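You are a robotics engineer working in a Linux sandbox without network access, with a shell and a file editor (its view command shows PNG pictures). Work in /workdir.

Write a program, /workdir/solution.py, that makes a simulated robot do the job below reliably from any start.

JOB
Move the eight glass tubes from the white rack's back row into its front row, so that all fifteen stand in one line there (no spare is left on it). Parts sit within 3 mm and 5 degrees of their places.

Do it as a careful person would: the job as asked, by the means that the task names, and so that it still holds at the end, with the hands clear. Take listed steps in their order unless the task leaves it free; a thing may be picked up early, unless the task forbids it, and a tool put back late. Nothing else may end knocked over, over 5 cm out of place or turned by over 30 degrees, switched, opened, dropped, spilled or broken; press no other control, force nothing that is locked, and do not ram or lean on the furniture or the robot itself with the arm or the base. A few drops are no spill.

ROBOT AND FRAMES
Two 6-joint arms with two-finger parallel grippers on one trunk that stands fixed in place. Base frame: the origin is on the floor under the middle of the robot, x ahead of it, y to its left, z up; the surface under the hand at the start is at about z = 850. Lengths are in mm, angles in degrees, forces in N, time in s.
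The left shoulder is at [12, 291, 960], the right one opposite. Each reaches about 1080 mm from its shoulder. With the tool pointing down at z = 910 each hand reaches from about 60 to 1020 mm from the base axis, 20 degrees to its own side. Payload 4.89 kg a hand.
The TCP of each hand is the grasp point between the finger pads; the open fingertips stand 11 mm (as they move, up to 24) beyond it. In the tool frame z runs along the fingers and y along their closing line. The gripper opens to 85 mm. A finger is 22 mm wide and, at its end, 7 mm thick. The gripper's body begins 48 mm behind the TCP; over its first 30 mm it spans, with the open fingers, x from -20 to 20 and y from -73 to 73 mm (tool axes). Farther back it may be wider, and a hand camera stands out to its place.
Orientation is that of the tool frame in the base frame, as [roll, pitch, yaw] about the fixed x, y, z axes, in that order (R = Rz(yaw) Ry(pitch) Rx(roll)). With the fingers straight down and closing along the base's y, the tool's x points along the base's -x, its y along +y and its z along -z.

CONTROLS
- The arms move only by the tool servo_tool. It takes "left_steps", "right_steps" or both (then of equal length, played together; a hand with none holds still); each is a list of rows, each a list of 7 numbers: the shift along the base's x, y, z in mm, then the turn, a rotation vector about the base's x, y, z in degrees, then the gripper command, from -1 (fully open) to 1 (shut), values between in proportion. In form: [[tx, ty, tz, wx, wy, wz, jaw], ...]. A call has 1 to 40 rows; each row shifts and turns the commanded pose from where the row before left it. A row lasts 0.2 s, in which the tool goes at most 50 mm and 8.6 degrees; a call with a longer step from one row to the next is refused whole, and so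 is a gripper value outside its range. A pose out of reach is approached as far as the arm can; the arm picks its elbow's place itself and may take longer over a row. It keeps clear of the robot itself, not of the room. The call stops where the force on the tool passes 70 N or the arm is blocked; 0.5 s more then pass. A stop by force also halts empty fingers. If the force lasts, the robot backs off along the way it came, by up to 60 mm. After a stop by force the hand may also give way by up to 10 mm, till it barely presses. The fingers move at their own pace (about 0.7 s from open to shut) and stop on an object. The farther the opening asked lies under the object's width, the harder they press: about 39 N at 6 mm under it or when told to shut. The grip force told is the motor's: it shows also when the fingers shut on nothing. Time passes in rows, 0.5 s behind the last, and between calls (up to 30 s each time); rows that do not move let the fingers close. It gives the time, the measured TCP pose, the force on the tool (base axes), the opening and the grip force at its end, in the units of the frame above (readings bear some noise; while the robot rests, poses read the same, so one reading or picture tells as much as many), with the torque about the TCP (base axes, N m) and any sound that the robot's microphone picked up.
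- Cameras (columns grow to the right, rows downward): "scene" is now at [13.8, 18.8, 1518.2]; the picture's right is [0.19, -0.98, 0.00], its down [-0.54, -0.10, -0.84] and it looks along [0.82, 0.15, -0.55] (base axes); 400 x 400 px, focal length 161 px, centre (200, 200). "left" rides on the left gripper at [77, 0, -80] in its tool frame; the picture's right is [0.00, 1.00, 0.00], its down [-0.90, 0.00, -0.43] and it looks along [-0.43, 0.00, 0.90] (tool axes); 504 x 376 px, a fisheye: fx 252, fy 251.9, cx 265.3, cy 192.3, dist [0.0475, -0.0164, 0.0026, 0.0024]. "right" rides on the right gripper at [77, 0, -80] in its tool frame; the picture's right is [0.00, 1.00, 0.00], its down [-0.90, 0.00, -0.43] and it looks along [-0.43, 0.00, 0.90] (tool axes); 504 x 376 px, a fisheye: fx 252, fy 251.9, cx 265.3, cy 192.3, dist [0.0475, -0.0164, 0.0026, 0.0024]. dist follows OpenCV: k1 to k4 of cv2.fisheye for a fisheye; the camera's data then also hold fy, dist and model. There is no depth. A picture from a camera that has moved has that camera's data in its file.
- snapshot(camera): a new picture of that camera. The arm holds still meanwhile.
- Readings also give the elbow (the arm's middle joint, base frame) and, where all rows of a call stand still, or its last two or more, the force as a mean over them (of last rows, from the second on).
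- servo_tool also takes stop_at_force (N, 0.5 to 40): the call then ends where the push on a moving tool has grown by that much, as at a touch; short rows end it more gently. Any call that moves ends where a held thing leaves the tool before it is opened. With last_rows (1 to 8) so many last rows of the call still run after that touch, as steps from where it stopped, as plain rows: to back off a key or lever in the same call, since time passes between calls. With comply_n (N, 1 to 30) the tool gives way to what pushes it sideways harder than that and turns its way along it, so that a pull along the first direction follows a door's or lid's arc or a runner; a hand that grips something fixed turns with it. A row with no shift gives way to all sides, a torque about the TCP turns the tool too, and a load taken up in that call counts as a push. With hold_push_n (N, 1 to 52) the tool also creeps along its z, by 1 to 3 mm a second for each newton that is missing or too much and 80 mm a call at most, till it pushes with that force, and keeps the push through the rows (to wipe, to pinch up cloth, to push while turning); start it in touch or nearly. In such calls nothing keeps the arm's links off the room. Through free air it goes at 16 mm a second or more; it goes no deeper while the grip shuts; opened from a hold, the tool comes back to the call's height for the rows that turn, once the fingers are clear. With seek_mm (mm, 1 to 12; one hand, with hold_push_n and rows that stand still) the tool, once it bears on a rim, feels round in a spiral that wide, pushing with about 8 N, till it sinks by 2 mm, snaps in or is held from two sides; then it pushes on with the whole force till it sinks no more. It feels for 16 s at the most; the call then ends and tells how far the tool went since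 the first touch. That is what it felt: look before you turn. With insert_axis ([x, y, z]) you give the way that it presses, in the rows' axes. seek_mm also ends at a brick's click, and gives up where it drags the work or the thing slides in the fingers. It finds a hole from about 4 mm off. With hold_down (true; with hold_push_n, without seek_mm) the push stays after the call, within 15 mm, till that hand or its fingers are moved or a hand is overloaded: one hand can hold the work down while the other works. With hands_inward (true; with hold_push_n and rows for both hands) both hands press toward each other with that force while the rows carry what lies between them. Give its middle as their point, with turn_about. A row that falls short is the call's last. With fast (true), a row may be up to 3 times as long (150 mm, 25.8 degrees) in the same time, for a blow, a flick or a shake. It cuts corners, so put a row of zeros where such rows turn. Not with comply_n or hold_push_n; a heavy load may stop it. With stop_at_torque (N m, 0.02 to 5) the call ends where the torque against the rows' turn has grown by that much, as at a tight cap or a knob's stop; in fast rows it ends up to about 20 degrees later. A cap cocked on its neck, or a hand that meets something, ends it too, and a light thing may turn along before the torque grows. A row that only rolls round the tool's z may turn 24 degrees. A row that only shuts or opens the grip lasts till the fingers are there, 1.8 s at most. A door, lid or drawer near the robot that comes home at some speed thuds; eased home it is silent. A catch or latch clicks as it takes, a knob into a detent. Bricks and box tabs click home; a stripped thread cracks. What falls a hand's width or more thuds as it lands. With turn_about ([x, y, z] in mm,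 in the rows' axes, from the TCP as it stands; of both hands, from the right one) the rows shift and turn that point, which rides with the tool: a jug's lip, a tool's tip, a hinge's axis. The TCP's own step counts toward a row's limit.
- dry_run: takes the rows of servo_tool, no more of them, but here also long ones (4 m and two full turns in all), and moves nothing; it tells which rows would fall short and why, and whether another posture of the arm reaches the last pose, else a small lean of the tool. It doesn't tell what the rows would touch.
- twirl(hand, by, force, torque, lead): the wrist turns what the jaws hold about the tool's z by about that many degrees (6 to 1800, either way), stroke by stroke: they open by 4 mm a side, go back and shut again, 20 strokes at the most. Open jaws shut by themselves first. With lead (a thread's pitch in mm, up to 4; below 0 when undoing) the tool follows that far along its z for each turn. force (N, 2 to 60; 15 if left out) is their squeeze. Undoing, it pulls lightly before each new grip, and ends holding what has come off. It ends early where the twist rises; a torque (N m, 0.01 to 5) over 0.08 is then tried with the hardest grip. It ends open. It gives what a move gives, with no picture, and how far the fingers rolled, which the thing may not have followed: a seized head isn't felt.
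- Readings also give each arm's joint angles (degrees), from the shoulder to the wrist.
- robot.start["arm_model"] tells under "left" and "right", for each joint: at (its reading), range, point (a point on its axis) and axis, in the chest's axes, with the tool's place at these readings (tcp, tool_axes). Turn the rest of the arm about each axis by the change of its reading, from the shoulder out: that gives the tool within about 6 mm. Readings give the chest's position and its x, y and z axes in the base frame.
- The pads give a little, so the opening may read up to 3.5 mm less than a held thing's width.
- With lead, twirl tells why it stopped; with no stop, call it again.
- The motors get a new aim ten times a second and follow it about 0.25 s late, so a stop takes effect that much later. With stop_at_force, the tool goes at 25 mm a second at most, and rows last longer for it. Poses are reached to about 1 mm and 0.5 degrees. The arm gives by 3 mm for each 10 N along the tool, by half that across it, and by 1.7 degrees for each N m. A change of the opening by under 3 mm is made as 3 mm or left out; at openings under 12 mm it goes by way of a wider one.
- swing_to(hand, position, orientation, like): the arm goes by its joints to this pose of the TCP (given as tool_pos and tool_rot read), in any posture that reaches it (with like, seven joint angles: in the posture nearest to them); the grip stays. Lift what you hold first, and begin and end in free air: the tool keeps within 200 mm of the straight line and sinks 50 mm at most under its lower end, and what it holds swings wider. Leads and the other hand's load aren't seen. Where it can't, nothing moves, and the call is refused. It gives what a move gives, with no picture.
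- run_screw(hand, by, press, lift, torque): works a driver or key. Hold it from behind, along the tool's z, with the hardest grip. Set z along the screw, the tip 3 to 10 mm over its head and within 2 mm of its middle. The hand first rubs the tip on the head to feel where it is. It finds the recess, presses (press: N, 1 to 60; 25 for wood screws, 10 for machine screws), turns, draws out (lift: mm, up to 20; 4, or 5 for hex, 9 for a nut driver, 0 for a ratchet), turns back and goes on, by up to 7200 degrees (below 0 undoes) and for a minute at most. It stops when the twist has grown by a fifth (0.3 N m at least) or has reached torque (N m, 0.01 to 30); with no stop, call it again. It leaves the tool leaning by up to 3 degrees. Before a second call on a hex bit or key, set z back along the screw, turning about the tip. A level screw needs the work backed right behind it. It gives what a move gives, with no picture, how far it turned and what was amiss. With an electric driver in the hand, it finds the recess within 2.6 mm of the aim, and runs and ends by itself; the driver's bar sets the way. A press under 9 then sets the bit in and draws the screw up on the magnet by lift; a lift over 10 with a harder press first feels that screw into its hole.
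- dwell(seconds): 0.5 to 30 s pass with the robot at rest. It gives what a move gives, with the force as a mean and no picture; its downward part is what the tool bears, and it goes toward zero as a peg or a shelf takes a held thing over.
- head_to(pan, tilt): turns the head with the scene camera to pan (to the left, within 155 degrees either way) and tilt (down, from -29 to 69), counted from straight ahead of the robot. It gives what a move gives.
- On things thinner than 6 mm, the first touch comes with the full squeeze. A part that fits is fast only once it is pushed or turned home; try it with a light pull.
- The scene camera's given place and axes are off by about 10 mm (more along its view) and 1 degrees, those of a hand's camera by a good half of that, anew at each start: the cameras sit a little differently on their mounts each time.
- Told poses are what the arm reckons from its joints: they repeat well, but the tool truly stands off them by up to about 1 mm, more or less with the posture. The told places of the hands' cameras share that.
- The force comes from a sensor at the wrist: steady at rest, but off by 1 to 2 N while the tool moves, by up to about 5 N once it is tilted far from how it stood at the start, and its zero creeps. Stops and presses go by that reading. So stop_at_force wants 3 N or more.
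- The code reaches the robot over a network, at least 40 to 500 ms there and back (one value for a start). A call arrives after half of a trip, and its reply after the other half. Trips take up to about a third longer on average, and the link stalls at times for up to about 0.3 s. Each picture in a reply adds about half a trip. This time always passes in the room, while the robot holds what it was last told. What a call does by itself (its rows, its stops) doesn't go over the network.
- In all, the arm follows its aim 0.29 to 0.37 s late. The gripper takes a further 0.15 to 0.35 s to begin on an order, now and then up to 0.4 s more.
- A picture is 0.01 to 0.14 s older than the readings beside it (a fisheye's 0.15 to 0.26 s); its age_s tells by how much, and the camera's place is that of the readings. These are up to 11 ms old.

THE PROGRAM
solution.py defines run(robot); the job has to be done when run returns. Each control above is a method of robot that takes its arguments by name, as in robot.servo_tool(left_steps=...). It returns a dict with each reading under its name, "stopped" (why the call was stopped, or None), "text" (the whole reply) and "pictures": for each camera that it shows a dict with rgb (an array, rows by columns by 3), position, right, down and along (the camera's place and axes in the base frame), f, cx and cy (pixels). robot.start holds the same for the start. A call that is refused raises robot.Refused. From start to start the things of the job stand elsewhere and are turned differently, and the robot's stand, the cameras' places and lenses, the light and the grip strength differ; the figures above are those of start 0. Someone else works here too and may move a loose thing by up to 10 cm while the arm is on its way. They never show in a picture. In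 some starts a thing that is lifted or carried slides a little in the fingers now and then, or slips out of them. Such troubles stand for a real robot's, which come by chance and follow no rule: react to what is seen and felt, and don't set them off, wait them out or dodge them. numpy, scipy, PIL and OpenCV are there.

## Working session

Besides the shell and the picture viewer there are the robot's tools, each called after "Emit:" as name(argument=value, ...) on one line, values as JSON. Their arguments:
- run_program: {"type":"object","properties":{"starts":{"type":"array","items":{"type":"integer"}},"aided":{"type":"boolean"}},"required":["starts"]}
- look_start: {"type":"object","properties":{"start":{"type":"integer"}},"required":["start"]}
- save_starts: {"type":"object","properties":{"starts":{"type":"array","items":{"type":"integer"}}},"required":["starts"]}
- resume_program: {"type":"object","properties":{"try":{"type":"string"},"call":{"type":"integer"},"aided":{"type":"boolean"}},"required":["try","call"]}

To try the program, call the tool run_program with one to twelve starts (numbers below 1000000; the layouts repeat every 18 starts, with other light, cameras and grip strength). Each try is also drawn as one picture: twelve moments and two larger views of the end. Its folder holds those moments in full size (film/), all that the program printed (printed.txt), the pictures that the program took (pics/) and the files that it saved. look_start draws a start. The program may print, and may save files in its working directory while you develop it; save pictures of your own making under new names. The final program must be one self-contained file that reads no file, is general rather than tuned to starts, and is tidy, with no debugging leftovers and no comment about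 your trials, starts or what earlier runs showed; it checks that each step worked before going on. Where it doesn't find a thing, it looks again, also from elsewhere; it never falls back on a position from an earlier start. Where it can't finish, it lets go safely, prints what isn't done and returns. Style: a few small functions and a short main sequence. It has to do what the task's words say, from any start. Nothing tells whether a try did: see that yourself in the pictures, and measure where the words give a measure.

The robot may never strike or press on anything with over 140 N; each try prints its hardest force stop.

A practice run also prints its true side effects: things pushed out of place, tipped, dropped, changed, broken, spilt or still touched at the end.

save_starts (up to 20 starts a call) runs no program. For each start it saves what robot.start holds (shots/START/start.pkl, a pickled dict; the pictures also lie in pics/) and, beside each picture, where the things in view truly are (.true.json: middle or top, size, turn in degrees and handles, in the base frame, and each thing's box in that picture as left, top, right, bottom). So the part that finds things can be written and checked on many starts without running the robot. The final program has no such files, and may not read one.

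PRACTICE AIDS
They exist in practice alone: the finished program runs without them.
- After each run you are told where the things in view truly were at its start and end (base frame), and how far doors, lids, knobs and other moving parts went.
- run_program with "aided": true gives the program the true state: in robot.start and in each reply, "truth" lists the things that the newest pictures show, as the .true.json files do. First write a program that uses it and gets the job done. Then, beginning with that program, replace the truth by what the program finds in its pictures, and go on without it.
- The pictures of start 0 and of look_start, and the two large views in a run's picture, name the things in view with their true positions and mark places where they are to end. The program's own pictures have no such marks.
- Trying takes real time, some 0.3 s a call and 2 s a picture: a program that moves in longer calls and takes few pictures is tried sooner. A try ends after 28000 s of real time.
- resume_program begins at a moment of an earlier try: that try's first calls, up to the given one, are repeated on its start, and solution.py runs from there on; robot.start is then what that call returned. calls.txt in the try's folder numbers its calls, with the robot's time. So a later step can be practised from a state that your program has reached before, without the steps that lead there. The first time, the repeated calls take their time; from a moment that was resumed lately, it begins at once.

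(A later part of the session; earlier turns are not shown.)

```bash
cd /workdir && md5sum solution.py dev/main.py && cat solution.py
```

```text
9c43929783e2b6912829cd4a38ada150  solution.py
9c43929783e2b6912829cd4a38ada150  dev/main.py
"""Move the glass tubes from the back row of the white rack into the free holes of its front row."""
import cv2
import numpy as np
from scipy.ndimage import map_coordinates
from scipy.optimize import least_squares
from scipy.spatial.transform import Rotation

# The rack's shape. Its pose is [x, y, z, yaw] of the middle of its top plate; columns count from the robot's left.
TABLE_Z, PLATE_Z = 850.0, 953.0
ROWS, COLS, FRONT, BACK = 4, 15, 0, 3
ROW_PITCH, COL_PITCH, HOLE_R, TUBE_OUT = 21.66, 15.2, 6.75, 34.5
WIDE_GRID = np.array([[[(r - 1.5) * ROW_PITCH, (7 - c) * COL_PITCH, 0] for c in range(-6, COLS + 6)]
                      for r in range(-1, ROWS + 1)])
GRID = WIDE_GRID[1:-1, 6:-6]
HOLES = GRID.reshape(-1, 3)
SPOKES = np.array([[np.cos(a), np.sin(a), 0] for a in np.arange(24) * np.pi / 12])
UP = np.array([0.0, 0.0, 1.0])

OPEN, NARROW, SHUT = -1.0, 0.4, 1.0
TIP = 24.0  # shut fingertips beyond the TCP
HOVER = 55.0  # empty fingertips over the plate
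LIFT, CARRY = 80.0, 110.0  # lifts at which a tube's foot clears the plate, and the other tubes
RACK_SEEN, TUBE_SEEN = 0.06, 0.3  # least clarity of the holes, least score of a tube's rim
ROUNDS = 12
PARK = {"left": (550, 100, 1170), "right": (450, -300, 1150)}
LOOKOUTS = [(740, 130, 1140), (720, 10, 1140), (740, 250, 1160), (620, 130, 1160), (800, 160, 1140)]
# x and y of the point looked at (rack frame), its distance, the hand's yaw and lean
CLOSE_LOOKS = [(0, 30, 210, -90, 20), (0, 30, 180, -85, 35), (0, 30, 200, -115, 25), (25, 50, 170, -90, 10),
               (25, 50, 190, 90, -35), (25, -20, 190, 90, -35)]
NUDGES = [0.6 * np.sqrt(k) * np.array([np.sin(2.4 * k), np.cos(2.4 * k), 0]) for k in (0, *range(2, 25))]  # a spiral


class Trouble(Exception):
    """A step did not work."""


def turn(axis, degrees):
    return Rotation.from_euler(axis, degrees, degrees=True)


def down(yaw=0, lean=0):
    """Fingers down, leaning away from the hand camera's side."""
    return turn("z", yaw) * turn("y", 180 - lean)


def to_base(rack, points):
    return np.asarray(points, float) @ turn("z", rack[3]).as_matrix().T + rack[:3]


def stretch(position, rotation):
    """How far the left arm's two long links, 817 mm in all, must span to put the tool at this pose."""
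    along = rotation.apply(UP)
    wrist = position - 242 * along - [60, 420, 960]
    radius = np.sqrt(wrist[0] ** 2 + wrist[1] ** 2 - 134 ** 2)
    bearing = np.arctan2(wrist[1], wrist[0]) + np.arctan2(134, radius)
    tilt = np.arctan2(along[0] * np.cos(bearing) + along[1] * np.sin(bearing), -along[2])
    return np.hypot(radius - 100 * np.cos(tilt), wrist[2] - 100 * np.sin(tilt))


class Camera:
    """A hand camera: its lens, its told mount and the error of that mount (shift, turn)."""

    def __init__(self, picture, position, rotation):
        self.lens, self.error = picture, np.zeros(6)
        self.place = rotation.inv().apply(picture["position"] - position)
        self.axes = rotation.inv() * Rotation.from_matrix(np.array([picture[k] for k in ("right", "down", "along")]).T)

    def project(self, points):
        lens, axes = self.lens, self.axes * Rotation.from_rotvec(self.error[3:], degrees=True)
        p = (points - self.place - self.error[:3]) @ axes.as_matrix()
        radius = np.hypot(p[..., 0], p[..., 1]) + 1e-9
        angle = np.arctan2(radius, p[..., 2])
        angle = angle * np.polyval([*lens["dist"][::-1], 1], np.minimum(angle, 1.4) ** 2)
        return p[..., :2] * (angle / radius)[..., None] * [lens["f"], lens["fy"]] + [lens["cx"], lens["cy"]]


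class View:
    """A grey picture and the tool pose that it was taken from."""

    def __init__(self, camera, grey, position, rotation):
        self.camera, self.grey, self.position, self.axes = camera, grey, position, rotation.as_matrix()

    def project(self, points):
        return self.camera.project((points - self.position) @ self.axes)

    def sample(self, points):
        pixel = self.project(points)
        return map_coordinates(self.grey, [pixel[..., 1], pixel[..., 0]], order=1, cval=np.nan)


class Arm:
    """One arm with its gripper and hand camera, moved to absolute poses."""

    def __init__(self, robot, side):
        self.robot, self.side, self.jaw = robot, side, OPEN
        self.read(robot.start)
        self.aim = self.position, self.rotation
        self.camera = Camera(robot.start["pictures"][side], self.position, self.rotation)

    def read(self, reply):
        self.position = np.array(reply[self.side + "_tool_pos"], float)
        self.rotation = turn("xyz", reply[self.side + "_tool_rot"])
        self.width = reply[self.side + "_gripper_width"]

    def move(self, position=None, rotation=None, jaw=None, step=40, rest=0, **options):
        """Go straight to a pose, and tell whether the hand got there."""
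        self.jaw = self.jaw if jaw is None else jaw
        position = self.aim[0] if position is None else np.array(position, float)
        rotation = self.aim[1] if rotation is None else rotation
        shift, swing = position - self.aim[0], (rotation * self.aim[1].inv()).as_rotvec(degrees=True)
        count = max(1, int(np.ceil(max(np.linalg.norm(shift) / step, np.linalg.norm(swing) / 8))))
        rows = [(np.r_[shift, swing] / count).tolist() + [self.jaw]] * count + [[0] * 6 + [self.jaw]] * rest
        for first in range(0, len(rows), 40):
            reply = self.robot.servo_tool(**{self.side + "_steps": rows[first:first + 40]}, **options)
            if reply["stopped"]:
                break
        self.read(reply)
        arrived = not reply["stopped"] and np.linalg.norm(self.position - position) < 3
        self.aim = self.position, self.rotation
        if arrived:  # halfway between order and reading, so that neither drift nor backlash adds up
            self.aim = (position + self.position) / 2, Rotation.concatenate([rotation, self.rotation]).mean()
        return arrived

    def go(self, position=None, rotation=None, jaw=None, step=40, rest=0):
        """Move through free air. Wide turns are made near the body, where the arm has room for them."""
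        if rotation is not None and (rotation * self.aim[1].inv()).magnitude() > np.radians(70):
            self.park()
            self.move(rotation=rotation)
        if not self.move(position, rotation, jaw, step, rest):
            raise Trouble(f"the {self.side} hand did not get where it was sent")

    def park(self):
        self.move(PARK[self.side], down())

    def lower(self, position):
        """Go gently to a position, stopping at a touch; tell how far above it the hand ended."""
        self.move(position, step=4, rest=2, stop_at_force=4)
        return self.position[2] - position[2]

    def rise(self):
        self.move([*self.aim[0][:2], max(self.aim[0][2], PLATE_Z + 150)], step=15)

    def holds_tube(self):
        return self.jaw == SHUT and 9 < self.width < 14

    def look(self, position, rotation, jaw=None, step=40):
        """Take a picture from a pose, or from as near to it as the arm reaches."""
        position = np.array(position, float)
        while stretch(position, rotation) > 809:
            position += [-4, 3, 0]
        self.go(position, rotation, jaw, step, rest=2)
        rgb = self.robot.snapshot(camera=self.side)["pictures"][self.side]["rgb"]
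        grey = cv2.GaussianBlur(rgb.astype(np.float32).mean(2), (0, 0), 0.6)
        return View(self.camera, grey, self.position, self.rotation)

    def look_at(self, target, distance, rotation):
        in_tool = self.camera.place + self.camera.axes.apply([0, 0, distance])
        return self.look(target - rotation.apply(in_tool), rotation)


# Reading the pictures

def band(image):
    return cv2.GaussianBlur(image, (0, 0), 1.0) - cv2.GaussianBlur(image, (0, 0), 4.0)


def plate_points(margin):
    x, y = np.meshgrid(np.arange(-margin - 48, margin + 49), np.arange(-margin - 122, margin + 123), indexing="ij")
    return np.stack([x, y, 0 * x], -1)


def plate_template():
    points = plate_points(0)
    gap = np.linalg.norm(points[:, :, None] - HOLES, axis=-1).min(-1)
    return band(np.float32(np.clip(gap - HOLE_R + 0.5, 0, 1) * (abs(points[..., 0]) <= 41)))


def search_rack(view, guess, margin, yaws, heights):
    """(score, pose) at which the plate's pattern of holes fits the picture best, within margin of a guess."""
    template, plane, found = plate_template(), plate_points(margin), []
    for frame in (guess + [0, 0, height, yaw] for height in heights for yaw in yaws):
        detail = np.clip(band(np.log(np.nan_to_num(view.sample(to_base(frame, plane))) + 10)), -0.08, 0.08)
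        score = cv2.matchTemplate(detail, template, cv2.TM_CCORR) / (template ** 2).sum()
        i, j = np.unravel_index(score.argmax(), score.shape)
        found.append((score[i, j], np.r_[to_base(frame, [i - margin, j - margin, 0]), frame[3]]))
    return max(found, key=lambda match: match[0])


def hole_contrast(view, rack, holes):
    """For each hole, from -1 to 1: how clearly it stands out from an even plate; nan where it is hidden."""
    inner, outer = (view.sample(to_base(rack, holes[:, :, None] + r * SPOKES)) for r in (HOLE_R - 1.3, HOLE_R + 0.9))
    seen = np.minimum(inner, outer).min(-1) > 0.4 * np.percentile(np.nan_to_num(outer), 90)
    step, uneven = abs(outer - inner).mean(-1), abs(outer - outer.mean(-1, keepdims=True)).mean(-1)
    return np.where(seen, (step - uneven - 1) / (step + uneven + 2), np.nan)


def clarity(view, rack):
    """The mean contrast of the two middle rows of holes: 0 or less where the rack is not at this pose."""
    contrast = hole_contrast(view, rack, GRID)[1:3]
    return np.nansum(contrast) / max(np.isfinite(contrast).sum(), 4)


def best_count(views, rack, doubt=1, ends=1):
    """The rack's pose, shifted by whole rows or columns if the pattern of holes begins and ends better so."""
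    contrast = np.array([hole_contrast(view, rack, WIDE_GRID) for view in views])

    def fit(shift):
        strip = contrast[:, 1 + shift[0]:, 5 + shift[1]:][:, :ROWS, :COLS + 2]
        steps = strip[..., [1, -2]] - strip[..., [0, -1]]
        return np.nansum(strip[..., 1:-1]) + ends * np.nansum(steps) - doubt * any(shift)

    row, col = max(((row, col) for row in (-1, 0, 1) for col in range(-5, 6)), key=fit)
    return np.r_[to_base(rack, [row * ROW_PITCH, -col * COL_PITCH, 0]), rack[3]]


def find_edges(view, frame, points, outward, along, width, darkest):
    """Dark-to-bright steps near points of an outline: (points, outward, pixels, pixel normals, weights)."""
    step = 0.25
    offsets = np.arange(-width, width + step / 2, step)
    level = np.nan_to_num(view.sample(to_base(frame, points[:, None] + outward[:, None] * offsets[:, None])))
    slope = (level[:, 2:] - level[:, :-2]) / (2 * step * level.max(1, keepdims=True) + 1e-6)
    best = slope[:, 1:-1].argmax(1) + 1
    before, peak, after = (slope[np.arange(len(best)), best + d] for d in (-1, 0, 1))
    good = (peak > np.maximum(before, after)) & (peak > 0.03) & (level.min(1) > darkest * np.percentile(level, 90))
    offset = offsets[best + 1] + step / 2 * (before - after) / np.minimum(before - 2 * peak + after, -1e-9)
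    edge = points + outward * offset[:, None]
    pixel = view.project(to_base(frame, edge))
    tangent = view.project(to_base(frame, edge + 0.1 * along)) - pixel
    normal = tangent[:, ::-1] * [1, -1] / np.linalg.norm(tangent, axis=1, keepdims=True)
    return [part[good] for part in (points, outward, pixel, normal, np.minimum(peak / 0.12, 1))]


def hole_edges(view, rack, width):
    outward = np.tile(SPOKES, (len(HOLES), 1))
    points = np.repeat(HOLES, len(SPOKES), 0) + HOLE_R * outward
    return view, find_edges(view, rack, points, outward, np.cross(outward, UP), width, 0.38)


def finger_edges(views):
    """The inner edges of the open fingers, in the tool frame: they stay dark in every picture."""
    view = View(views[0].camera, np.max([v.grey for v in views], 0), np.zeros(3), Rotation.identity())
    lines = [([-11, side * 42.55, z], [0, -side, 0], UP) for side in (-1, 1) for z in np.linspace(-18, 6, 12)]
    lines += [([x, side * 42.55, 11], [0, -side, 0], [1, 0, 0]) for side in (-1, 1) for x in np.linspace(-7, 7, 8)]
    return view, find_edges(view, np.zeros(4), *np.array(lines, float).transpose(1, 0, 2), 3, 0)


def edge_errors(view, edges, frame, grow=0):
    points, outward, pixel, normal, weight = edges
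    error = weight * ((view.project(to_base(frame, points + grow * outward)) - pixel) * normal).sum(1)
    return error / (1 + (error / 0.4) ** 2) ** 0.25


def fit_rack(sights, rack, mount=False, fingers=None):
    """Fit the rack's pose to (view, edges) pairs; with mount, its height and the camera's mount as well."""
    camera = sights[0][0].camera
    state = np.r_[rack, 0, camera.error]  # pose, growth of the holes' radius, error of the mount
    prior = np.r_[rack[:2], PLATE_Z, rack[3], np.zeros(7)]
    spread = np.r_[100, 100, 1, 100, 0.1, 6, 6, 6, 0.6, 0.6, 0.6]
    free = list(range(11)) if mount else [0, 1, 3, 4]

    def misfit(values):
        state[free] = values
        camera.error = state[5:].copy()
        parts = [0.3 * edge_errors(*sight, state[:4], state[4]) for sight in sights]
        parts += [edge_errors(*fingers, np.zeros(4))] if fingers else []
        return np.concatenate(parts + [((state - prior) / spread)[free]])

    misfit(least_squares(misfit, state[free], x_scale="jac", ftol=1e-5).x)
    return state[:4].copy()


def refine(views, rack, mount=False, fingers=None):
    for width in (2.25, 1.5):
        rack = fit_rack([hole_edges(view, rack, width) for view in views], rack, mount, fingers)
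    return rack


def track(view, rack):
    """The rack's exact pose in a new picture, provided that it is still about where it was."""
    rack = refine([view], rack)
    if clarity(view, rack) < RACK_SEEN or not np.allclose(best_count([view], rack, doubt=3, ends=0), rack):
        raise Trouble("the rack is not where it was")
    return rack


def rim_scores(view, rack):
    """For each hole, from -1 to 1: how clearly the rim of a fully seated tube shows above it."""
    steps = np.arange(-2, 2.1, 0.5)
    centres = (GRID[:, :, None] + [[x, y, TUBE_OUT] for x in steps for y in steps])[..., None, :]
    inner, rim, outer = (np.log(view.sample(to_base(rack, centres + r * SPOKES)) + 10) for r in (3.9, 5.6, 7.3))
    return np.clip(np.nan_to_num(np.minimum(rim - inner, rim - outer)) / 0.05, -1, 1).mean(-1).max(-1)


# Finding the rack and the tubes

def find_rack(arm, height):
    """Look for the rack from one place after another, and confirm it from nearer by."""
    arm.rise()
    for x, y, z in LOOKOUTS:
        view = arm.look((x, y, z), down(-90, 20))
        score, rack = search_rack(view, np.r_[x, y - 130, height, 0], 220, range(-30, 31, 3), (-8, 0, 8))
        if score > 0.065:
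            view = arm.look_at(to_base(rack, [0, 30, 0]), 280, down(rack[3] - 90, 15))
            score, rack = search_rack(view, np.r_[rack[:2], height, rack[3]], 60, (-2, 0, 2), range(-16, 17, 4))
            if score > 0.085:
                return np.r_[rack[:2], height, rack[3]]
    raise Trouble("the rack was not found")


def calibrate(arm, rack):
    """Look at the rack from several sides, and fit its pose and the camera's mount to all the pictures."""
    views = []
    for x, y, distance, yaw, lean in CLOSE_LOOKS:
        view = arm.look_at(to_base(rack, [x, y, 0]), distance, down(rack[3] + yaw, lean))
        if views:
            match = search_rack(view, rack, 7, (0,), (-3, 0, 3))[1]
        else:
            match = rack = search_rack(view, rack, 60, (-2, 0, 2), range(-20, 21, 4))[1]
        rack = fit_rack([hole_edges(v, rack, 1.5) for v in views] + [hole_edges(view, match, 2.25)], rack, True)
        views.append(view)
        rack = best_count(views, fit_rack([hole_edges(v, rack, 1.5) for v in views], rack, True))
        if clarity(view, rack) < -RACK_SEEN or np.mean([clarity(v, rack) for v in views]) < RACK_SEEN:
            raise Trouble("the pictures of the rack do not agree")
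    return views, refine(views, rack, True, finger_edges(views))


def survey(arm):
    """The rack's pose, and for each hole whether a tube stands in it."""
    arm.camera.error = np.zeros(6)
    arm.go(jaw=OPEN)
    views, rack = calibrate(arm, find_rack(arm, PLATE_Z))
    for y, yaw in ((30, -35), (-50, -60), (70, -120)):
        views.append(arm.look_at(to_base(rack, [0, y, 0]), 200, down(rack[3] + yaw, 20)))
    scores = np.sort([rim_scores(view, rack) for view in views[3:]], 0)[-2:].mean(0)  # each hole's two best views
    return rack, scores >= max(TUBE_SEEN, np.sort(scores, axis=None)[-COLS])


# Moving the tubes

class Grip:
    """A way of holding a tube: the fingers close across the row and lean so far that the arm reaches."""

    def __init__(self, rack, source, target):
        for lean in range(10, 51, 5):
            self.lean = lean
            self.beside = np.array([0, 11 * np.cos(np.radians(lean)) - 9, 0])
            self.height = 20 if 0 in (source[1], target[1]) else 7 + 11 * np.sin(np.radians(lean))
            if max(stretch(*pose) for pose in self.way(rack, source, target)) < 808:
                break

    def pose(self, rack, point, lift):
        """The tool's pose when it holds a tube so far above its seat at a point of the plate."""
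        rotation = down(rack[3] - 90, self.lean)
        return to_base(rack, point + self.beside + UP * (self.height + lift)) - TIP * rotation.apply(UP), rotation

    def hover(self, rack, point):
        return self.pose(rack, point, HOVER - self.height)

    def way(self, rack, source, target):
        """The poses that take a tube out of its hole, up over the empty middle rows and over another hole."""
        stops = (GRID[source], LIFT), (GRID[source] * [0, 1, 0], CARRY), (GRID[target], CARRY)
        return [self.pose(rack, *stop) for stop in stops]


def check_held(arm):
    if not arm.holds_tube():
        raise Trouble("there is no tube between the fingers")


def pick(arm, rack, grip, hole):
    """Grip the tube in a hole, and return the rack's pose as last seen."""
    rack = track(arm.look(*grip.hover(rack, GRID[hole]), NARROW), rack)
    arm.go(*grip.hover(rack, GRID[hole]))
    if arm.lower(grip.pose(rack, GRID[hole], 0)[0]) > 3:
        raise Trouble("the fingers met something on their way to the tube")
    arm.go(jaw=SHUT)
    check_held(arm)
    return rack


def put(arm, rack, grip, hole):
    """Slide the held tube into a hole and let go; where its foot catches, back off and try beside."""
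    gap = CARRY
    for nudge in NUDGES:
        arm.go(*grip.pose(rack, GRID[hole] + nudge, min(gap + 3, CARRY)), step=3, rest=1)
        check_held(arm)
        gap = arm.lower(grip.pose(rack, GRID[hole] + nudge / 2, 0.5)[0])
        if gap < 12:
            arm.go(jaw=NARROW, rest=1)
            arm.go(*grip.hover(rack, GRID[hole]), step=15)
            return
    raise Trouble("the tube does not go in")


def find_again(arm, rack, grip):
    """With a tube in hand: find the rack anew, and count its columns from two places over it."""
    rack = find_rack(arm, rack[2])
    views = [arm.look(*grip.pose(rack, GRID[FRONT, col], CARRY + 20)) for col in (6, 9)]
    return best_count(views, refine(views, rack))


def place(arm, rack, grip, source, target):
    """Take the gripped tube to the target hole, else back or to the hole nearest the arm; return the rack's pose."""
    for attempt, hole in enumerate((target, target, target, source, (FRONT, 0))):
        try:
            if attempt == 0:
                for pose in grip.way(rack, source, target)[:-1]:
                    arm.go(*pose, step=15)
            else:
                rack = find_again(arm, rack, grip)
            rack = track(arm.look(*grip.pose(rack, GRID[hole], CARRY), step=25), rack)
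            put(arm, rack, grip, hole)
            return rack
        except Trouble as trouble:
            check_held(arm)
            print(f"Aiming again, since {trouble}.")
    raise Trouble("the tube goes into no hole")


def check_standing(arm, rack, grip, hole):
    """From over the back row, see that a tube stands fully seated in a front hole; return the rack's pose."""
    view = arm.look(*grip.hover(rack, GRID[BACK, hole[1]]))
    rack = track(view, rack)
    if rim_scores(view, rack)[hole] < TUBE_SEEN:
        raise Trouble("the tube is not seen in its hole")
    return rack


def fill_front_row(arm, rack, tubes):
    """Fill from the right and take from the left, so that the fingers always have a free side."""
    while tubes[FRONT + 1:].any():
        target = FRONT, np.flatnonzero(~tubes[FRONT])[-1]
        source = next((row, col) for row in (FRONT, BACK, 2, 1) for col in np.flatnonzero(tubes[row])
                      if row != FRONT or col < target[1])
        grip = Grip(rack, source, target)
        rack = pick(arm, rack, grip, source)
        rack = place(arm, rack, grip, source, target)
        rack = check_standing(arm, rack, grip, target)
        tubes[source], tubes[target] = False, True


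def let_go(arm):
    """Open the fingers and lift them clear; a tube still held is first lowered until something bears it."""
    if arm.holds_tube():
        arm.lower([*arm.position[:2], TABLE_Z + 60])
    arm.move(jaw=NARROW if arm.jaw == SHUT else None, rest=2)
    arm.rise()


def run(robot):
    Arm(robot, "right").park()
    arm, tubes = Arm(robot, "left"), np.zeros((ROWS, COLS), bool)
    for _ in range(ROUNDS):
        try:
            rack, tubes = survey(arm)
            if tubes[FRONT].all():
                print("Done: all fifteen tubes stand in the front row.")
                break
            fill_front_row(arm, rack, tubes)
        except (Trouble, robot.Refused) as trouble:
            print(f"Looking again, since {trouble}.")
            let_go(arm)
    else:
        print(f"Not finished: {tubes[FRONT].sum()} of the fifteen tubes were last seen in the front row.")
    arm.park()
```

```bash
cd /workdir && cat dev/debug.py dev/inject.py; ls runs | tail -20
```

```text
# ---- development hooks
import pickle as _pickle
np.set_printoptions(precision=2, suppress=True, linewidth=220)
_LOG = []; _LAST = {}; _CALLS = [0]
def _tubes(reply): return [t for t in reply.get('truth') or [] if 'glass' in t['name']]
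def _held():
    r = _LAST.get('left')
    if not r or not _tubes(r): return ''
    p = np.array(r['left_tool_pos']); R = turn('xyz', r['left_tool_rot']); tip = p + 24 * R.apply(UP)
    t = min(_tubes(r), key=lambda t: np.linalg.norm((np.array(t['centre']) - tip + [0, 0, 30]) * [1, 1, .3]))
    return ' | tube-tip %s tilt %s' % (np.array(t['centre']) - tip, t.get('tilt'))
def _say(*a):
    with open('notes.txt', 'a') as f: print(*a, file=f)
def note(tag, **kw):
    _LOG.append(dict(kind='note', tag=tag, n0=_CALLS[0], **kw))
    _say('[%d]' % _CALLS[0], tag, *['%s=%s' % (k, round(float(v), 2) if isinstance(v, (float, np.floating)) else v) for k, v in kw.items()], _held() if tag in ('lower', 'pick', 'aim_at') else '')
def _wrap(name, what):
    f = globals()[name]
    def g(*a, **k):
        r = f(*a, **k); note(name, **what(r, *a, **k)); return r
    globals()[name] = g
_wrap('search_rack', lambda r, *a: dict(score=r[0], rack=r[1], margin=a[2]))
_wrap('clarity', lambda r, v, k: dict(c=r, closed=v.position[2] < 1120))
_wrap('track', lambda r, v, k: dict(moved=None if r is None else r - k))
_wrap('rim_scores', lambda r, v, k: dict(front=r[0].round(1), back=r[3].round(1), mid=r[1:3].max()))
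_wrap('survey', lambda r, a: dict(rack=r[0], n=r[1].sum(), error=a.camera.error))
_wrap('pick', lambda r, a, k, g, h: dict(hole=tuple(map(int, h)), lean=g.lean, width=a.width))
_wrap('place', lambda r, a, k, g, s, h: dict(hole=tuple(map(int, h))))
_wrap('put', lambda r, a, k, g, h: dict())
_lower = Arm.lower
def _l(s, p):
    r = _lower(s, p); note('lower', gap=r, off=(s.position - p)[:2], width=s.width, held=s.jaw == SHUT); return r
Arm.lower = _l
def _t(s, what): Exception.__init__(s, what); note('trouble', what=what)
Trouble.__init__ = _t
def _summary():
    N = [e for e in _LOG if e['kind'] == 'note']; tries = []; n = 0
    for e in N:
        n += e['tag'] == 'lower' and e['held']
        if e['tag'] == 'put': tries.append(int(n)); n = 0
    print('pushes', tries, 'leans', [e['lean'] for e in N if e['tag'] == 'pick'], 'troubles', sum(e['tag'] == 'trouble' for e in N))
class _Spy:
    def __init__(s, robot): s._r = robot; s.start = robot.start; s.Refused = robot.Refused
    def __getattr__(s, name):
        f = getattr(s._r, name)
        def call(**kw):
            r = f(**kw); _CALLS[0] += 1
            if 'left_tool_pos' in r: _LAST['left'] = r
            if r.get('heard'): _say('   HEARD', r['heard']); print('HEARD', _CALLS[0], r['heard'])
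            if r.get('stopped') and 'stop_at_force' not in kw: _say('   STOPPED', r['stopped']); print('STOPPED', _CALLS[0], r['stopped'])
            if any('reach' in k for k in r): _say('   OUT OF REACH'); print('REACH', _CALLS[0])
            e = {k: v for k, v in r.items() if k not in ('text',)}
            if name == 'snapshot': e['state'] = {k: v for k, v in _LAST.get('left', s.start).items() if k not in ('pictures', 'truth', 'text')}
            _LOG.append(dict(kind=name, args=kw, n=_CALLS[0], reply=e))
            return r
        return call
_run = run
def run(robot):
    try: _run(_Spy(robot))
    finally: _summary(); _pickle.dump(_LOG, open('log.pkl', 'wb'))

# ---- fault injection: wrong beliefs about the rack's pose, a tube gripped too high, a target that takes no tube
_N = dict(pick=0, place=0, put=0)
_AIM = {1: (-30, 22, 0, 4), 2: (-8, 7, 0, 0), 3: (-21.66, 0, 0, 0), 4: (-60, 70, 0, 15), 6: (3, -4, 0, 0), 7: (-5, -50, 0, -10), 8: (-30, 0, 0, 0), 9: (-30, 0, 0, 0)}
_PICK = {2: (40, 50, 0, 0), 8: (4, 3, 0, 2)}
_pick0, _place0, _put0, _way0 = pick, place, put, Grip.way
def pick(arm, rack, grip, hole):
    _N['pick'] += 1
    if _N['pick'] in _PICK: rack = rack + _PICK[_N['pick']]; print('inject pick', _PICK[_N['pick']])
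    if _N['pick'] == 4:
        grip.height += 8; r = _pick0(arm, rack, grip, hole); grip.height -= 8; print('inject slide'); return r
    return _pick0(arm, rack, grip, hole)
def place(arm, rack, grip, source, target):
    _N['place'] += 1
    grip.way = lambda k, s, t: _way0(grip, rack, s, t)
    d = _AIM.get(_N['place'], (0, 0, 0, 0)); r = _place0(arm, rack + d, grip, source, target)
    if any(d): print('inject aim', d, 'found off by', r - rack)
    return r
def put(arm, rack, grip, hole):
    if _N['place'] == 5 and hole[0] == FRONT and _N['put'] < 1:
        _N['put'] += 1; print('inject miss'); rack = rack + [10.8, 7.6, 0, 0]
    return _put0(arm, rack, grip, hole)
028_start200
028_start20037
028_start20086
028_start20094
028_start201
028_start5420
028_start7210
028_start9015
029_start20018
029_start20033
029_start20037
029_start20043
029_start20050
029_start20072
029_start20082
029_start20086
029_start20090
029_start20094
029_start20113
029_start9015
```

```bash
cd /workdir && cat runs/029_start20090/printed.txt; ls runs/029_start20090 | head; cat dev/measure.py; (ls -d runs/029_* | timeout 500 xargs -n3 -P2 python3 dev/measure.py | cut -c1-140)
```

```text
Looking again, since the rack is not where it was.
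Done: all fifteen tubes stand in the front row.
calls.txt
film
film.png
pics
printed.txt
solution.py
import sys,glob,json; sys.path.insert(0,'dev')
import numpy as np, cv2
from main import *
np.set_printoptions(precision=1,suppress=True,linewidth=220)
def views_of(d):
    cam=None; out=[]
    for f in sorted(glob.glob(d+'/pics/*_left.json'))[1:]:
        j=json.load(open(f)); R=Rotation.from_matrix(np.array([j[k] for k in('right','down','along')]).T); p=np.array(j['position'])
        j['position']=p
        cam=cam or Camera(j,p,R)
        g=cv2.GaussianBlur(cv2.imread(f[:-4]+'png').astype(np.float32).mean(2),(0,0),0.6)
        out.append(View(cam,g,p,R))
    return out
def fit(vs):
    # vs: lookout, confirm, six close looks
    s,rack=search_rack(vs[0],np.r_[740,0,953,0],220,range(-30,31,3),(-8,0,8))
    s,rack=search_rack(vs[1],np.r_[rack[:2],953,rack[3]],60,(-2,0,2),range(-16,17,4)); rack[2]=953
    views=[]
    for view in vs[2:8]:
        if views: match=search_rack(view,rack,7,(0,),(-3,0,3))[1]
        else: match=rack=search_rack(view,rack,60,(-2,0,2),range(-20,21,4))[1]
        rack=fit_rack([hole_edges(v,rack,1.5) for v in views]+[hole_edges(view,match,2.25)],rack,True)
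        views.append(view)
        rack=best_count(views,fit_rack([hole_edges(v,rack,1.5) for v in views],rack,True))
    return refine(views,rack,True)
def rims(views,rack):
    st=np.arange(-4.5,4.6,0.25); off=np.array([[x,y,TUBE_OUT] for x in st for y in st])
    c=(GRID[0][:,None]+off)[...,None,:]; tot=0
    for v in views:
        i,r,o=(np.log(v.sample(to_base(rack,c+q*SPOKES))+10) for q in(3.9,5.6,7.3))
        tot=tot+np.clip(np.nan_to_num(np.minimum(r-i,r-o))/0.1,-1,1).mean(-1)
    return off[tot.argmax(1),:2]
for d in sys.argv[1:]:
    V=views_of(d)
    p0=V[0].position; last=max(i for i,v in enumerate(V) if np.linalg.norm(v.position-p0)<5)
    r0=fit(V[:8]); V[0].camera.error=np.zeros(6); r1=fit(V[last:])
    o=rims(V[last+2:],r1); n=np.linalg.norm(o,axis=1)
    print(d[-10:],'rack moved',(r1-r0)[[0,1,3]].round(2),'rim off max moved %.1f, untouched %.1f'%(n[:8].max(),n[8:].max()),'x',o[:,0],'y',o[:8,1],flush=True)
start20018 rack moved [0.1 0.7 0.3] rim off max moved 2.4, untouched 2.0 x [ 2.2 -0.5 -1.5 -1.2  1.8  2.  -1.5 -1.   1.5  1.5  1.5  1.5  1.8
start20043 rack moved [-0.3  0.5  0. ] rim off max moved 2.4, untouched 1.8 x [ 0.2  0.2  0.   1.8  2.  -1.5  0.   1.5  1.5  1.2  1.2  1.2  
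start20033 rack moved [0.  0.2 0. ] rim off max moved 2.5, untouched 2.0 x [-1.2  0.5 -0.8  2.2 -1.5 -1.8  0.   0.2  1.8  1.5  1.5  1.5  1.5
start20050 rack moved [-1.2  1.3  0.4] rim off max moved 2.6, untouched 1.8 x [ 0.5  0.  -0.8 -1.2  2.2  2.2  0.2  1.8  1.5  1.5  1.5  1.5  
start20037 rack moved [-0.1  0.3 -0. ] rim off max moved 2.0, untouched 2.0 x [ 0.2  0.   0.8 -0.2  0.2 -1.5 -0.2 -1.   1.8  1.5  1.5  1.5  
start20072 rack moved [-1.1 -0.2  0.5] rim off max moved 2.6, untouched 1.8 x [ 2.2  2.2 -1.2  2.2 -1.2 -1.2  1.8 -1.2  1.5  1.2  1.5  1.5  
start20082 rack moved [-0.2 -0.   0.3] rim off max moved 2.2, untouched 2.1 x [-1.5 -0.5  1.8 -1.5  1.8 -0.2 -1.5 -1.5  1.5  1.5  1.5  1.5  
start20094 rack moved [-1.4  0.7  0.6] rim off max moved 2.2, untouched 1.8 x [ 0.2 -1.   2.  -1.2  1.8  1.5  1.8  2.   1.5  1.2  1.5  1.2  
start20086 rack moved [-0.6  0.1  0.4] rim off max moved 2.4, untouched 2.0 x [ 2.   2.2 -1.   2.   1.8  2.   2.  -1.2  1.5  1.5  1.5  1.5  
start20113 rack moved [-0.8  0.4 -0.4] rim off max moved 2.0, untouched 2.0 x [-0.2  0.8 -0.2 -1.2 -1.2 -1.  -1.2 -1.   1.8  1.2  1.5  1.5  
start20090 rack moved [-0.6  0.3  0.1] rim off max moved 2.7, untouched 2.0 x [ 0.2 -1.8 -1.5  0.   2.  -1.5 -2.   1.2  1.2  1.2  1.2  1.2  
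_start9015 rack moved [-0.   0.3  0.1] rim off max moved 2.0, untouched 1.8 x [ 0.8 -1.5  0.  -1.2 -0.8 -0.2 -1.2 -0.5  1.5  1.5  1.5  1.2  
```

```bash
cd /workdir && cat dev/main.py dev/debug.py dev/inject.py > solution.py && md5sum solution.py
```

```text
623ce24c1354a7c5a199be1cac82c833  solution.py
```

Emit:
run_program(starts=[200,201,38], aided=true)

```text
start 200: the program ran to its end; ended at 630 s after 398 calls; force stops 0; side effects: none; picture: runs/030_start200/film.png
truly, at the start (base frame, mm): glass test tube middle [847.0, 6.0, 937.0], turned -90.0 degrees; glass test tube middle [847.0, -9.0, 937.0], turned -90.0 degrees; glass test tube middle [847.0, -24.0, 937.0], turned -90.0 degrees; glass test tube middle [847.0, -39.0, 937.0], turned -90.0 degrees; glass test tube middle [782.0, -115.0, 937.0], turned -90.0 degrees; glass test tube middle [782.0, -131.0, 937.0], turned -90.0 degrees; glass test tube middle [782.0, -146.0, 937.0], turned -90.0 degrees; glass test tube middle [782.0, -161.0, 937.0], turned -90.0 degrees; glass test tube middle [782.0, -176.0, 937.0], turned -90.0 degrees; glass test tube middle [782.0, -192.0, 937.0], turned -90.0 degrees; glass test tube middle [782.0, -206.0, 937.0], turned -90.0 degrees; glass test tube middle [846.0, 368.0, 905.0], turned -64.0 degrees; tube stopper middle [812.0, 381.0, 957.0], turned -64.0 degrees; tube stopper middle [801.0, 405.0, 957.0], turned -64.0 degrees; tube stopper middle [789.0, 428.0, 957.0], turned -64.0 degrees; blank tube middle [846.0, 311.0, 905.0], turned -64.0 degrees
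truly, at the end (base frame, mm): glass test tube middle [782.0, -100.0, 937.0], turned -89.0 degrees; glass test tube middle [782.0, -84.0, 937.0], turned -90.0 degrees; glass test tube middle [781.0, -69.0, 937.0], turned -90.0 degrees; glass test tube middle [782.0, -54.0, 937.0], turned -90.0 degrees; glass test tube middle [780.0, -39.0, 937.0], turned -90.0 degrees; glass test tube middle [780.0, -25.0, 937.0], turned -89.0 degrees; glass test tube middle [781.0, -8.0, 937.0], turned -90.0 degrees; glass test tube middle [781.0, 7.0, 937.0], turned -89.0 degrees; glass test tube middle [782.0, -115.0, 937.0], turned -90.0 degrees; glass test tube middle [782.0, -130.0, 937.0], turned -90.0 degrees; glass test tube middle [782.0, -145.0, 937.0], turned -90.0 degrees; glass test tube middle [782.0, -160.0, 937.0], turned -90.0 degrees; glass test tube middle [782.0, -175.0, 937.0], turned -90.0 degrees; glass test tube middle [782.0, -191.0, 937.0], turned -90.0 degrees; glass test tube middle [782.0, -206.0, 937.0], turned -90.0 degrees; glass test tube middle [823.0, 415.0, 905.0], turned -64.0 degrees
Aiming again, since the rack is not where it was.
inject aim (-30, 22, 0, 4) found off by [ 0.19 -0.46  0.   -0.03]
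inject pick (40, 50, 0, 0)
Looking again, since the rack is not where it was.
REACH 61
REACH 63
Aiming again, since the rack is not where it was.
inject aim (-8, 7, 0, 0) found off by [ 0.22 -0.25  0.    0.01]
inject slide
Aiming again, since the rack is not where it was.
inject aim (-21.66, 0, 0, 0) found off by [0.34 0.16 0.   0.08]
Aiming again, since the rack is not where it was.
inject aim (-60, 70, 0, 15) found off by [0.08 0.37 0.   0.12]
inject miss
Aiming again, since the tube does not go in.
Aiming again, since the rack is not where it was.
inject aim (3, -4, 0, 0) found off by [0.56 0.13 0.   0.11]
inject pick (4, 3, 0, 2)
Looking again, since the rack is not where it was.
Aiming again, since the rack is not where it was.
inject aim (-5, -50, 0, -10) found off by [0.29 0.48 0.   0.06]
Aiming again, since the rack is not where it was.
inject aim (-30, 0, 0, 0) found off by [0.41 0.18 0.   0.05]
Done: all fifteen tubes stand in the front row.
pushes [1, 1, 1, 4, 25, 7, 1, 1] leans [25, 25, 25, 30, 30, 35, 35, 40] troubles 10

start 201: the program ran to its end; ended at 875 s after 565 calls; force stops 0; side effects: none; picture: runs/030_start201/film.png
truly, at the start (base frame, mm): glass test tube middle [747.0, 106.0, 937.0], turned -90.0 degrees; glass test tube middle [747.0, 91.0, 937.0], turned -90.0 degrees; glass test tube middle [747.0, 76.0, 937.0], turned -90.0 degrees; glass test tube middle [747.0, 61.0, 937.0], turned -90.0 degrees; glass test tube middle [747.0, 46.0, 937.0], turned -90.0 degrees; glass test tube middle [747.0, 30.0, 937.0], turned -90.0 degrees; glass test tube middle [682.0, -15.0, 937.0], turned -90.0 degrees; glass test tube middle [682.0, -31.0, 937.0], turned -90.0 degrees; glass test tube middle [682.0,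 -46.0, 937.0], turned -90.0 degrees; glass test tube middle [682.0, -61.0, 937.0], turned -90.0 degrees; glass test tube middle [682.0, -76.0, 937.0], turned -90.0 degrees; glass test tube middle [682.0, -92.0, 937.0], turned -90.0 degrees; glass test tube middle [682.0, -106.0, 937.0], turned -90.0 degrees; glass test tube middle [783.0, 528.0, 905.0], turned -92.0 degrees; glass test tube middle [781.0, 476.0, 905.0], turned -92.0 degrees; white test tube rack middle [714.0, 9.0, 908.0], turned -90.0 degrees
truly, at the end (base frame, mm): glass test tube middle [682.0, 0.0, 937.0], turned -90.0 degrees; glass test tube middle [682.0, 15.0, 937.0], turned -89.0 degrees; glass test tube middle [682.0, 29.0, 937.0], turned -89.0 degrees; glass test tube middle [681.0, 45.0, 937.0], turned -89.0 degrees; glass test tube middle [681.0, 61.0, 937.0], turned -89.0 degrees; glass test tube middle [680.0, 76.0, 937.0], turned -90.0 degrees; glass test tube middle [680.0, 91.0, 937.0], turned -89.0 degrees; glass test tube middle [680.0, 106.0, 937.0], turned -89.0 degrees; glass test tube middle [682.0, -16.0, 937.0], turned -90.0 degrees; glass test tube middle [682.0, -31.0, 937.0], turned -90.0 degrees; glass test tube middle [682.0, -46.0, 937.0], turned -90.0 degrees; glass test tube middle [682.0, -61.0, 937.0], turned -90.0 degrees; glass test tube middle [682.0, -76.0, 937.0], turned -90.0 degrees; glass test tube middle [682.0, -93.0, 937.0], turned -90.0 degrees; glass test tube middle [683.0, -107.0, 937.0], turned -90.0 degrees; glass test tube middle [783.0, 528.0, 905.0], turned -92.0 degrees
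Aiming again, since the rack is not where it was.
inject aim (-30, 22, 0, 4) found off by [-0.18  0.22  0.    0.05]
inject pick (40, 50, 0, 0)
Looking again, since the rack is not where it was.
Aiming again, since the rack is not where it was.
inject aim (-8, 7, 0, 0) found off by [-0.05 15.09  0.    0.06]
Looking again, since there is no tube between the fingers.
Aiming again, since the rack is not where it was.
inject aim (-21.66, 0, 0, 0) found off by [-0.46 15.45  0.    0.02]
Looking again, since there is no tube between the fingers.
Aiming again, since the rack is not where it was.
inject aim (-60, 70, 0, 15) found off by [-0.5   0.2   0.   -0.02]
inject pick (4, 3, 0, 2)
inject miss
Aiming again, since the tube does not go in.
Aiming again, since the rack is not where it was.
inject aim (3, -4, 0, 0) found off by [-0.32 15.28  0.   -0.02]
Looking again, since there is no tube between the fingers.
Aiming again, since the rack is not where it was.
inject aim (-5, -50, 0, -10) found off by [-0.24  0.45  0.    0.04]
Aiming again, since the rack is not where it was.
inject aim (-30, 0, 0, 0) found off by [-0.25 15.26  0.    0.12]
Looking again, since there is no tube between the fingers.
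Aiming again, since the rack is not where it was.
inject aim (-30, 0, 0, 0) found off by [-0.03  0.27  0.    0.18]
Done: all fifteen tubes stand in the front row.
pushes [1, 1, 2, 1, 27, 1, 1, 1, 1, 1, 1, 1] leans [10, 10, 10, 10, 10, 10, 10, 10, 10, 10, 10, 10] troubles 14

start 38: the program ran to its end; ended at 673 s after 386 calls; force stops 0; side effects: none; picture: runs/030_start38/film.png
truly, at the start (base frame, mm): glass test tube middle [847.0, 6.0, 937.0], turned -90.0 degrees; glass test tube middle [847.0, -9.0, 937.0], turned -90.0 degrees; glass test tube middle [847.0, -24.0, 937.0], turned -90.0 degrees; glass test tube middle [847.0, -39.0, 937.0], turned -90.0 degrees; glass test tube middle [847.0, -54.0, 937.0], turned -90.0 degrees; glass test tube middle [847.0, -70.0, 937.0], turned -90.0 degrees; glass test tube middle [847.0, -85.0, 937.0], turned -90.0 degrees; glass test tube middle [847.0, -100.0, 937.0], turned -90.0 degrees; glass test tube middle [782.0, -115.0, 937.0], turned -90.0 degrees; glass test tube middle [782.0, -131.0, 937.0], turned -90.0 degrees; glass test tube middle [782.0, -146.0, 937.0], turned -90.0 degrees; glass test tube middle [782.0, -161.0, 937.0], turned -90.0 degrees; glass test tube middle [782.0, -176.0, 937.0], turned -90.0 degrees; glass test tube middle [782.0, -192.0, 937.0], turned -90.0 degrees; glass test tube middle [782.0, -206.0, 937.0], turned -90.0 degrees; glass test tube middle [823.0, 415.0, 905.0], turned -64.0 degrees
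truly, at the end (base frame, mm): glass test tube middle [782.0, -98.0, 937.0], turned -90.0 degrees; glass test tube middle [782.0, -83.0, 937.0], turned -90.0 degrees; glass test tube middle [782.0, -68.0, 937.0], turned -90.0 degrees; glass test tube middle [782.0, -53.0, 937.0], turned -90.0 degrees; glass test tube middle [781.0, -38.0, 937.0], turned -90.0 degrees; glass test tube middle [780.0, -22.0, 937.0], turned -90.0 degrees; glass test tube middle [782.0, -7.0, 937.0], turned -90.0 degrees; glass test tube middle [780.0, 8.0, 937.0], turned -90.0 degrees; glass test tube middle [782.0, -113.0, 937.0], turned -90.0 degrees; glass test tube middle [782.0, -129.0, 937.0], turned -90.0 degrees; glass test tube middle [782.0, -144.0, 937.0], turned -90.0 degrees; glass test tube middle [782.0, -159.0, 937.0], turned -90.0 degrees; glass test tube middle [782.0, -174.0, 937.0], turned -90.0 degrees; glass test tube middle [782.0, -189.0, 937.0], turned -90.0 degrees; glass test tube middle [782.0, -205.0, 937.0], turned -90.0 degrees; glass test tube middle [823.0, 415.0, 905.0], turned -64.0 degrees
Aiming again, since the rack is not where it was.
inject aim (-30, 22, 0, 4) found off by [-0.04  0.02  0.    0.09]
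inject pick (40, 50, 0, 0)
Looking again, since the rack is not where it was.
REACH 61
REACH 63
Aiming again, since the rack is not where it was.
inject aim (-8, 7, 0, 0) found off by [-0.16 -0.15  0.    0.05]
inject slide
Aiming again, since the rack is not where it was.
inject aim (-21.66, 0, 0, 0) found off by [ 0.31 -0.33  0.    0.09]
Aiming again, since the rack is not where it was.
inject aim (-60, 70, 0, 15) found off by [ 0.27 -0.36  0.   -0.02]
inject miss
Aiming again, since the tube does not go in.
Aiming again, since the rack is not where it was.
inject aim (3, -4, 0, 0) found off by [ 0.    0.23  0.   -0.21]
inject pick (4, 3, 0, 2)
Looking again, since the rack is not where it was.
Aiming again, since the rack is not where it was.
inject aim (-5, -50, 0, -10) found off by [0.17 0.32 0.   0.03]
Aiming again, since the rack is not where it was.
inject aim (-30, 0, 0, 0) found off by [-0.02  0.25  0.   -0.1 ]
Done: all fifteen tubes stand in the front row.
pushes [1, 1, 1, 1, 28, 1, 1, 1] leans [25, 25, 25, 30, 30, 35, 35, 40] troubles 10
```

```bash
cd /workdir && cp dev/main.py solution.py && ls runs/030_start201 dev && sed -n 1,140p runs/030_start201/notes.txt | cut -c1-200 | grep -v rim_scores | sed -n 25,110p
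```

```text
dev:
D.pkl
ba0.py
base.py
cache
cal.pkl
cam.py
data_run.py
debug.py
ds.py
inject.py
lg.py
light.py
main.py
main_v1.py
main_v2.py
main_v3.py
measure.py
mont.py
seat.py
slides.py
surv.py
t1.py
t10.py
t11.pkl
t11.py
t12.py
t12b.py
t13.py
t14.pkl
t14.py
t15.py
t16.py
t17.py
t18.py
t19.py
t2.py
t20.py
t21.py
t22.py
t23.py
t24.py
t25.py
t26.py
t27.py
t28.py
t29.py
t3.py
t30.py
t4.py
t5.py
t6.py
t7.py
t8.py
t9.py
vision.py

runs/030_start201:
calls.txt
film
film.png
log.pkl
notes.txt
pics
printed.txt
solution.py
[21] clarity c=0.37 closed=True 
[21] clarity c=0.38 closed=True 
[21] clarity c=0.51 closed=True 
[23] search_rack score=0.15 rack=[713.73  -0.58 952.56   0.25] margin=7 
[23] clarity c=0.56 closed=True 
[23] clarity c=0.27 closed=True 
[23] clarity c=0.13 closed=True 
[23] clarity c=0.37 closed=True 
[23] clarity c=0.37 closed=True 
[23] clarity c=0.52 closed=True 
[23] clarity c=0.56 closed=True 
[31] survey rack=[713.67  -0.77 952.38   0.22] n=15 error=[ 7.81 -4.85 -2.6   0.77  0.27  0.38] 
[33] clarity c=0.39 closed=True 
[33] track moved=[-0.    0.09  0.   -0.03] 
[35] lower gap=-0.01 off=[-0.08  0.17] width=25.2 held=False  | tube-tip [  1.19  -1.79 -35.37] tilt 1
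[36] pick hole=(3, 0) lean=10 width=11.6  | tube-tip [  0.19  -1.79 -35.47] tilt 0
[40] clarity c=-0.24 closed=True 
[40] trouble what=the rack is not where it was 
[43] search_rack score=0.13 rack=[712.     0.   952.38   0.  ] margin=220 
[45] search_rack score=0.13 rack=[712.    15.   952.38   0.  ] margin=60 
[51] clarity c=0.15 closed=True 
[51] track moved=[-0.06  0.13  0.   -0.02] 
[53] lower gap=-0.31 off=[ 0.13 -0.21] width=11.6 held=True  | tube-tip [ -0.11  -0.99 -34.57] tilt 0
[55] put 
[55] place hole=(0, 7) 
[57] clarity c=0.64 closed=True 
[57] track moved=[ 0.4  -0.16  0.   -0.02] 
[59] clarity c=-0.4 closed=True 
[59] trouble what=the rack is not where it was 
[65] search_rack score=0.14 rack=[715. -14. 953.   0.] margin=220 
[67] search_rack score=0.15 rack=[716. -10. 957.   0.] margin=60 
[69] search_rack score=0.15 rack=[716.  -9. 957.   0.] margin=60 
[69] clarity c=0.24 closed=True 
[69] clarity c=0.24 closed=True 
[71] search_rack score=0.13 rack=[717.6   -8.65 956.02   0.36] margin=7 
[71] clarity c=0.14 closed=True 
[71] clarity c=0.21 closed=True 
[71] clarity c=0.14 closed=True 
[73] search_rack score=0.17 rack=[716.34  -3.41 952.95   0.6 ] margin=7 
[73] clarity c=0.38 closed=True 
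[73] clarity c=0.23 closed=True 
[73] clarity c=0.14 closed=True 
[73] clarity c=0.38 closed=True 
[75] search_rack score=0.16 rack=[712.58  -0.42 953.01   0.5 ] margin=7 
[75] clarity c=0.39 closed=True 
[75] clarity c=0.24 closed=True 
[75] clarity c=0.15 closed=True 
[75] clarity c=0.39 closed=True 
[75] clarity c=0.39 closed=True 
[79] search_rack score=0.15 rack=[713.64  -0.52 952.9    0.48] margin=7 
[79] clarity c=0.51 closed=True 
[79] clarity c=0.24 closed=True 
[79] clarity c=0.14 closed=True 
[79] clarity c=0.39 closed=True 
[79] clarity c=0.39 closed=True 
[79] clarity c=0.51 closed=True 
[81] search_rack score=0.15 rack=[713.74  -0.48 955.79   0.61] margin=7 
[81] clarity c=0.54 closed=True 
[81] clarity c=0.25 closed=True 
[81] clarity c=0.15 closed=True 
[81] clarity c=0.39 closed=True 
[81] clarity c=0.38 closed=True 
[81] clarity c=0.53 closed=True 
[81] clarity c=0.54 closed=True 
[89] survey rack=[713.51  -0.64 952.61   0.28] n=15 error=[ 7.8  -4.81 -2.93  0.78  0.25  0.36] 
[91] clarity c=0.5 closed=True 
[91] track moved=[-0.05  0.1   0.    0.01] 
[93] lower gap=-0.55 off=[ 0.44 -0.12] width=25.6 held=False  | tube-tip [  0.03  -1.57 -23.96] tilt 1
[94] pick hole=(3, 1) lean=10 width=11.6  | tube-tip [  0.33  -1.87 -22.26] tilt 1
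[98] clarity c=-0.38 closed=True 
[98] trouble what=the rack is not where it was 
[101] search_rack score=0.14 rack=[713.    15.   952.61   0.  ] margin=220 
[103] search_rack score=0.13 rack=[712.    15.   952.61   0.  ] margin=60 
[109] clarity c=0.17 closed=True 
[109] track moved=[ 0.23 -0.29  0.   -0.  ] 
[111] lower gap=0.15 off=[0.31 0.15] width=11.6 held=True  | tube-tip [ -0.18  -1.53 -22.16] tilt 1
[113] put 
[113] place hole=(0, 6) 
[115] clarity c=0.58 closed=True 
[115] track moved=[-0.11  0.    0.   -0.06] 
[117] clarity c=0.46 closed=True 
[117] track moved=[ 0.33  0.31  0.   -0.03] 
[119] lower gap=-0.35 off=[0.27 0.18] width=25.6 held=False  | tube-tip [  1.04 -17.07 -32.16] tilt 1
[120] trouble what=there is no tube between the fingers 
[126] search_rack score=0.15 rack=[715. -14. 953.   0.] margin=220 
[128] search_rack score=0.15 rack=[716. -10. 957.   0.] margin=60 
```

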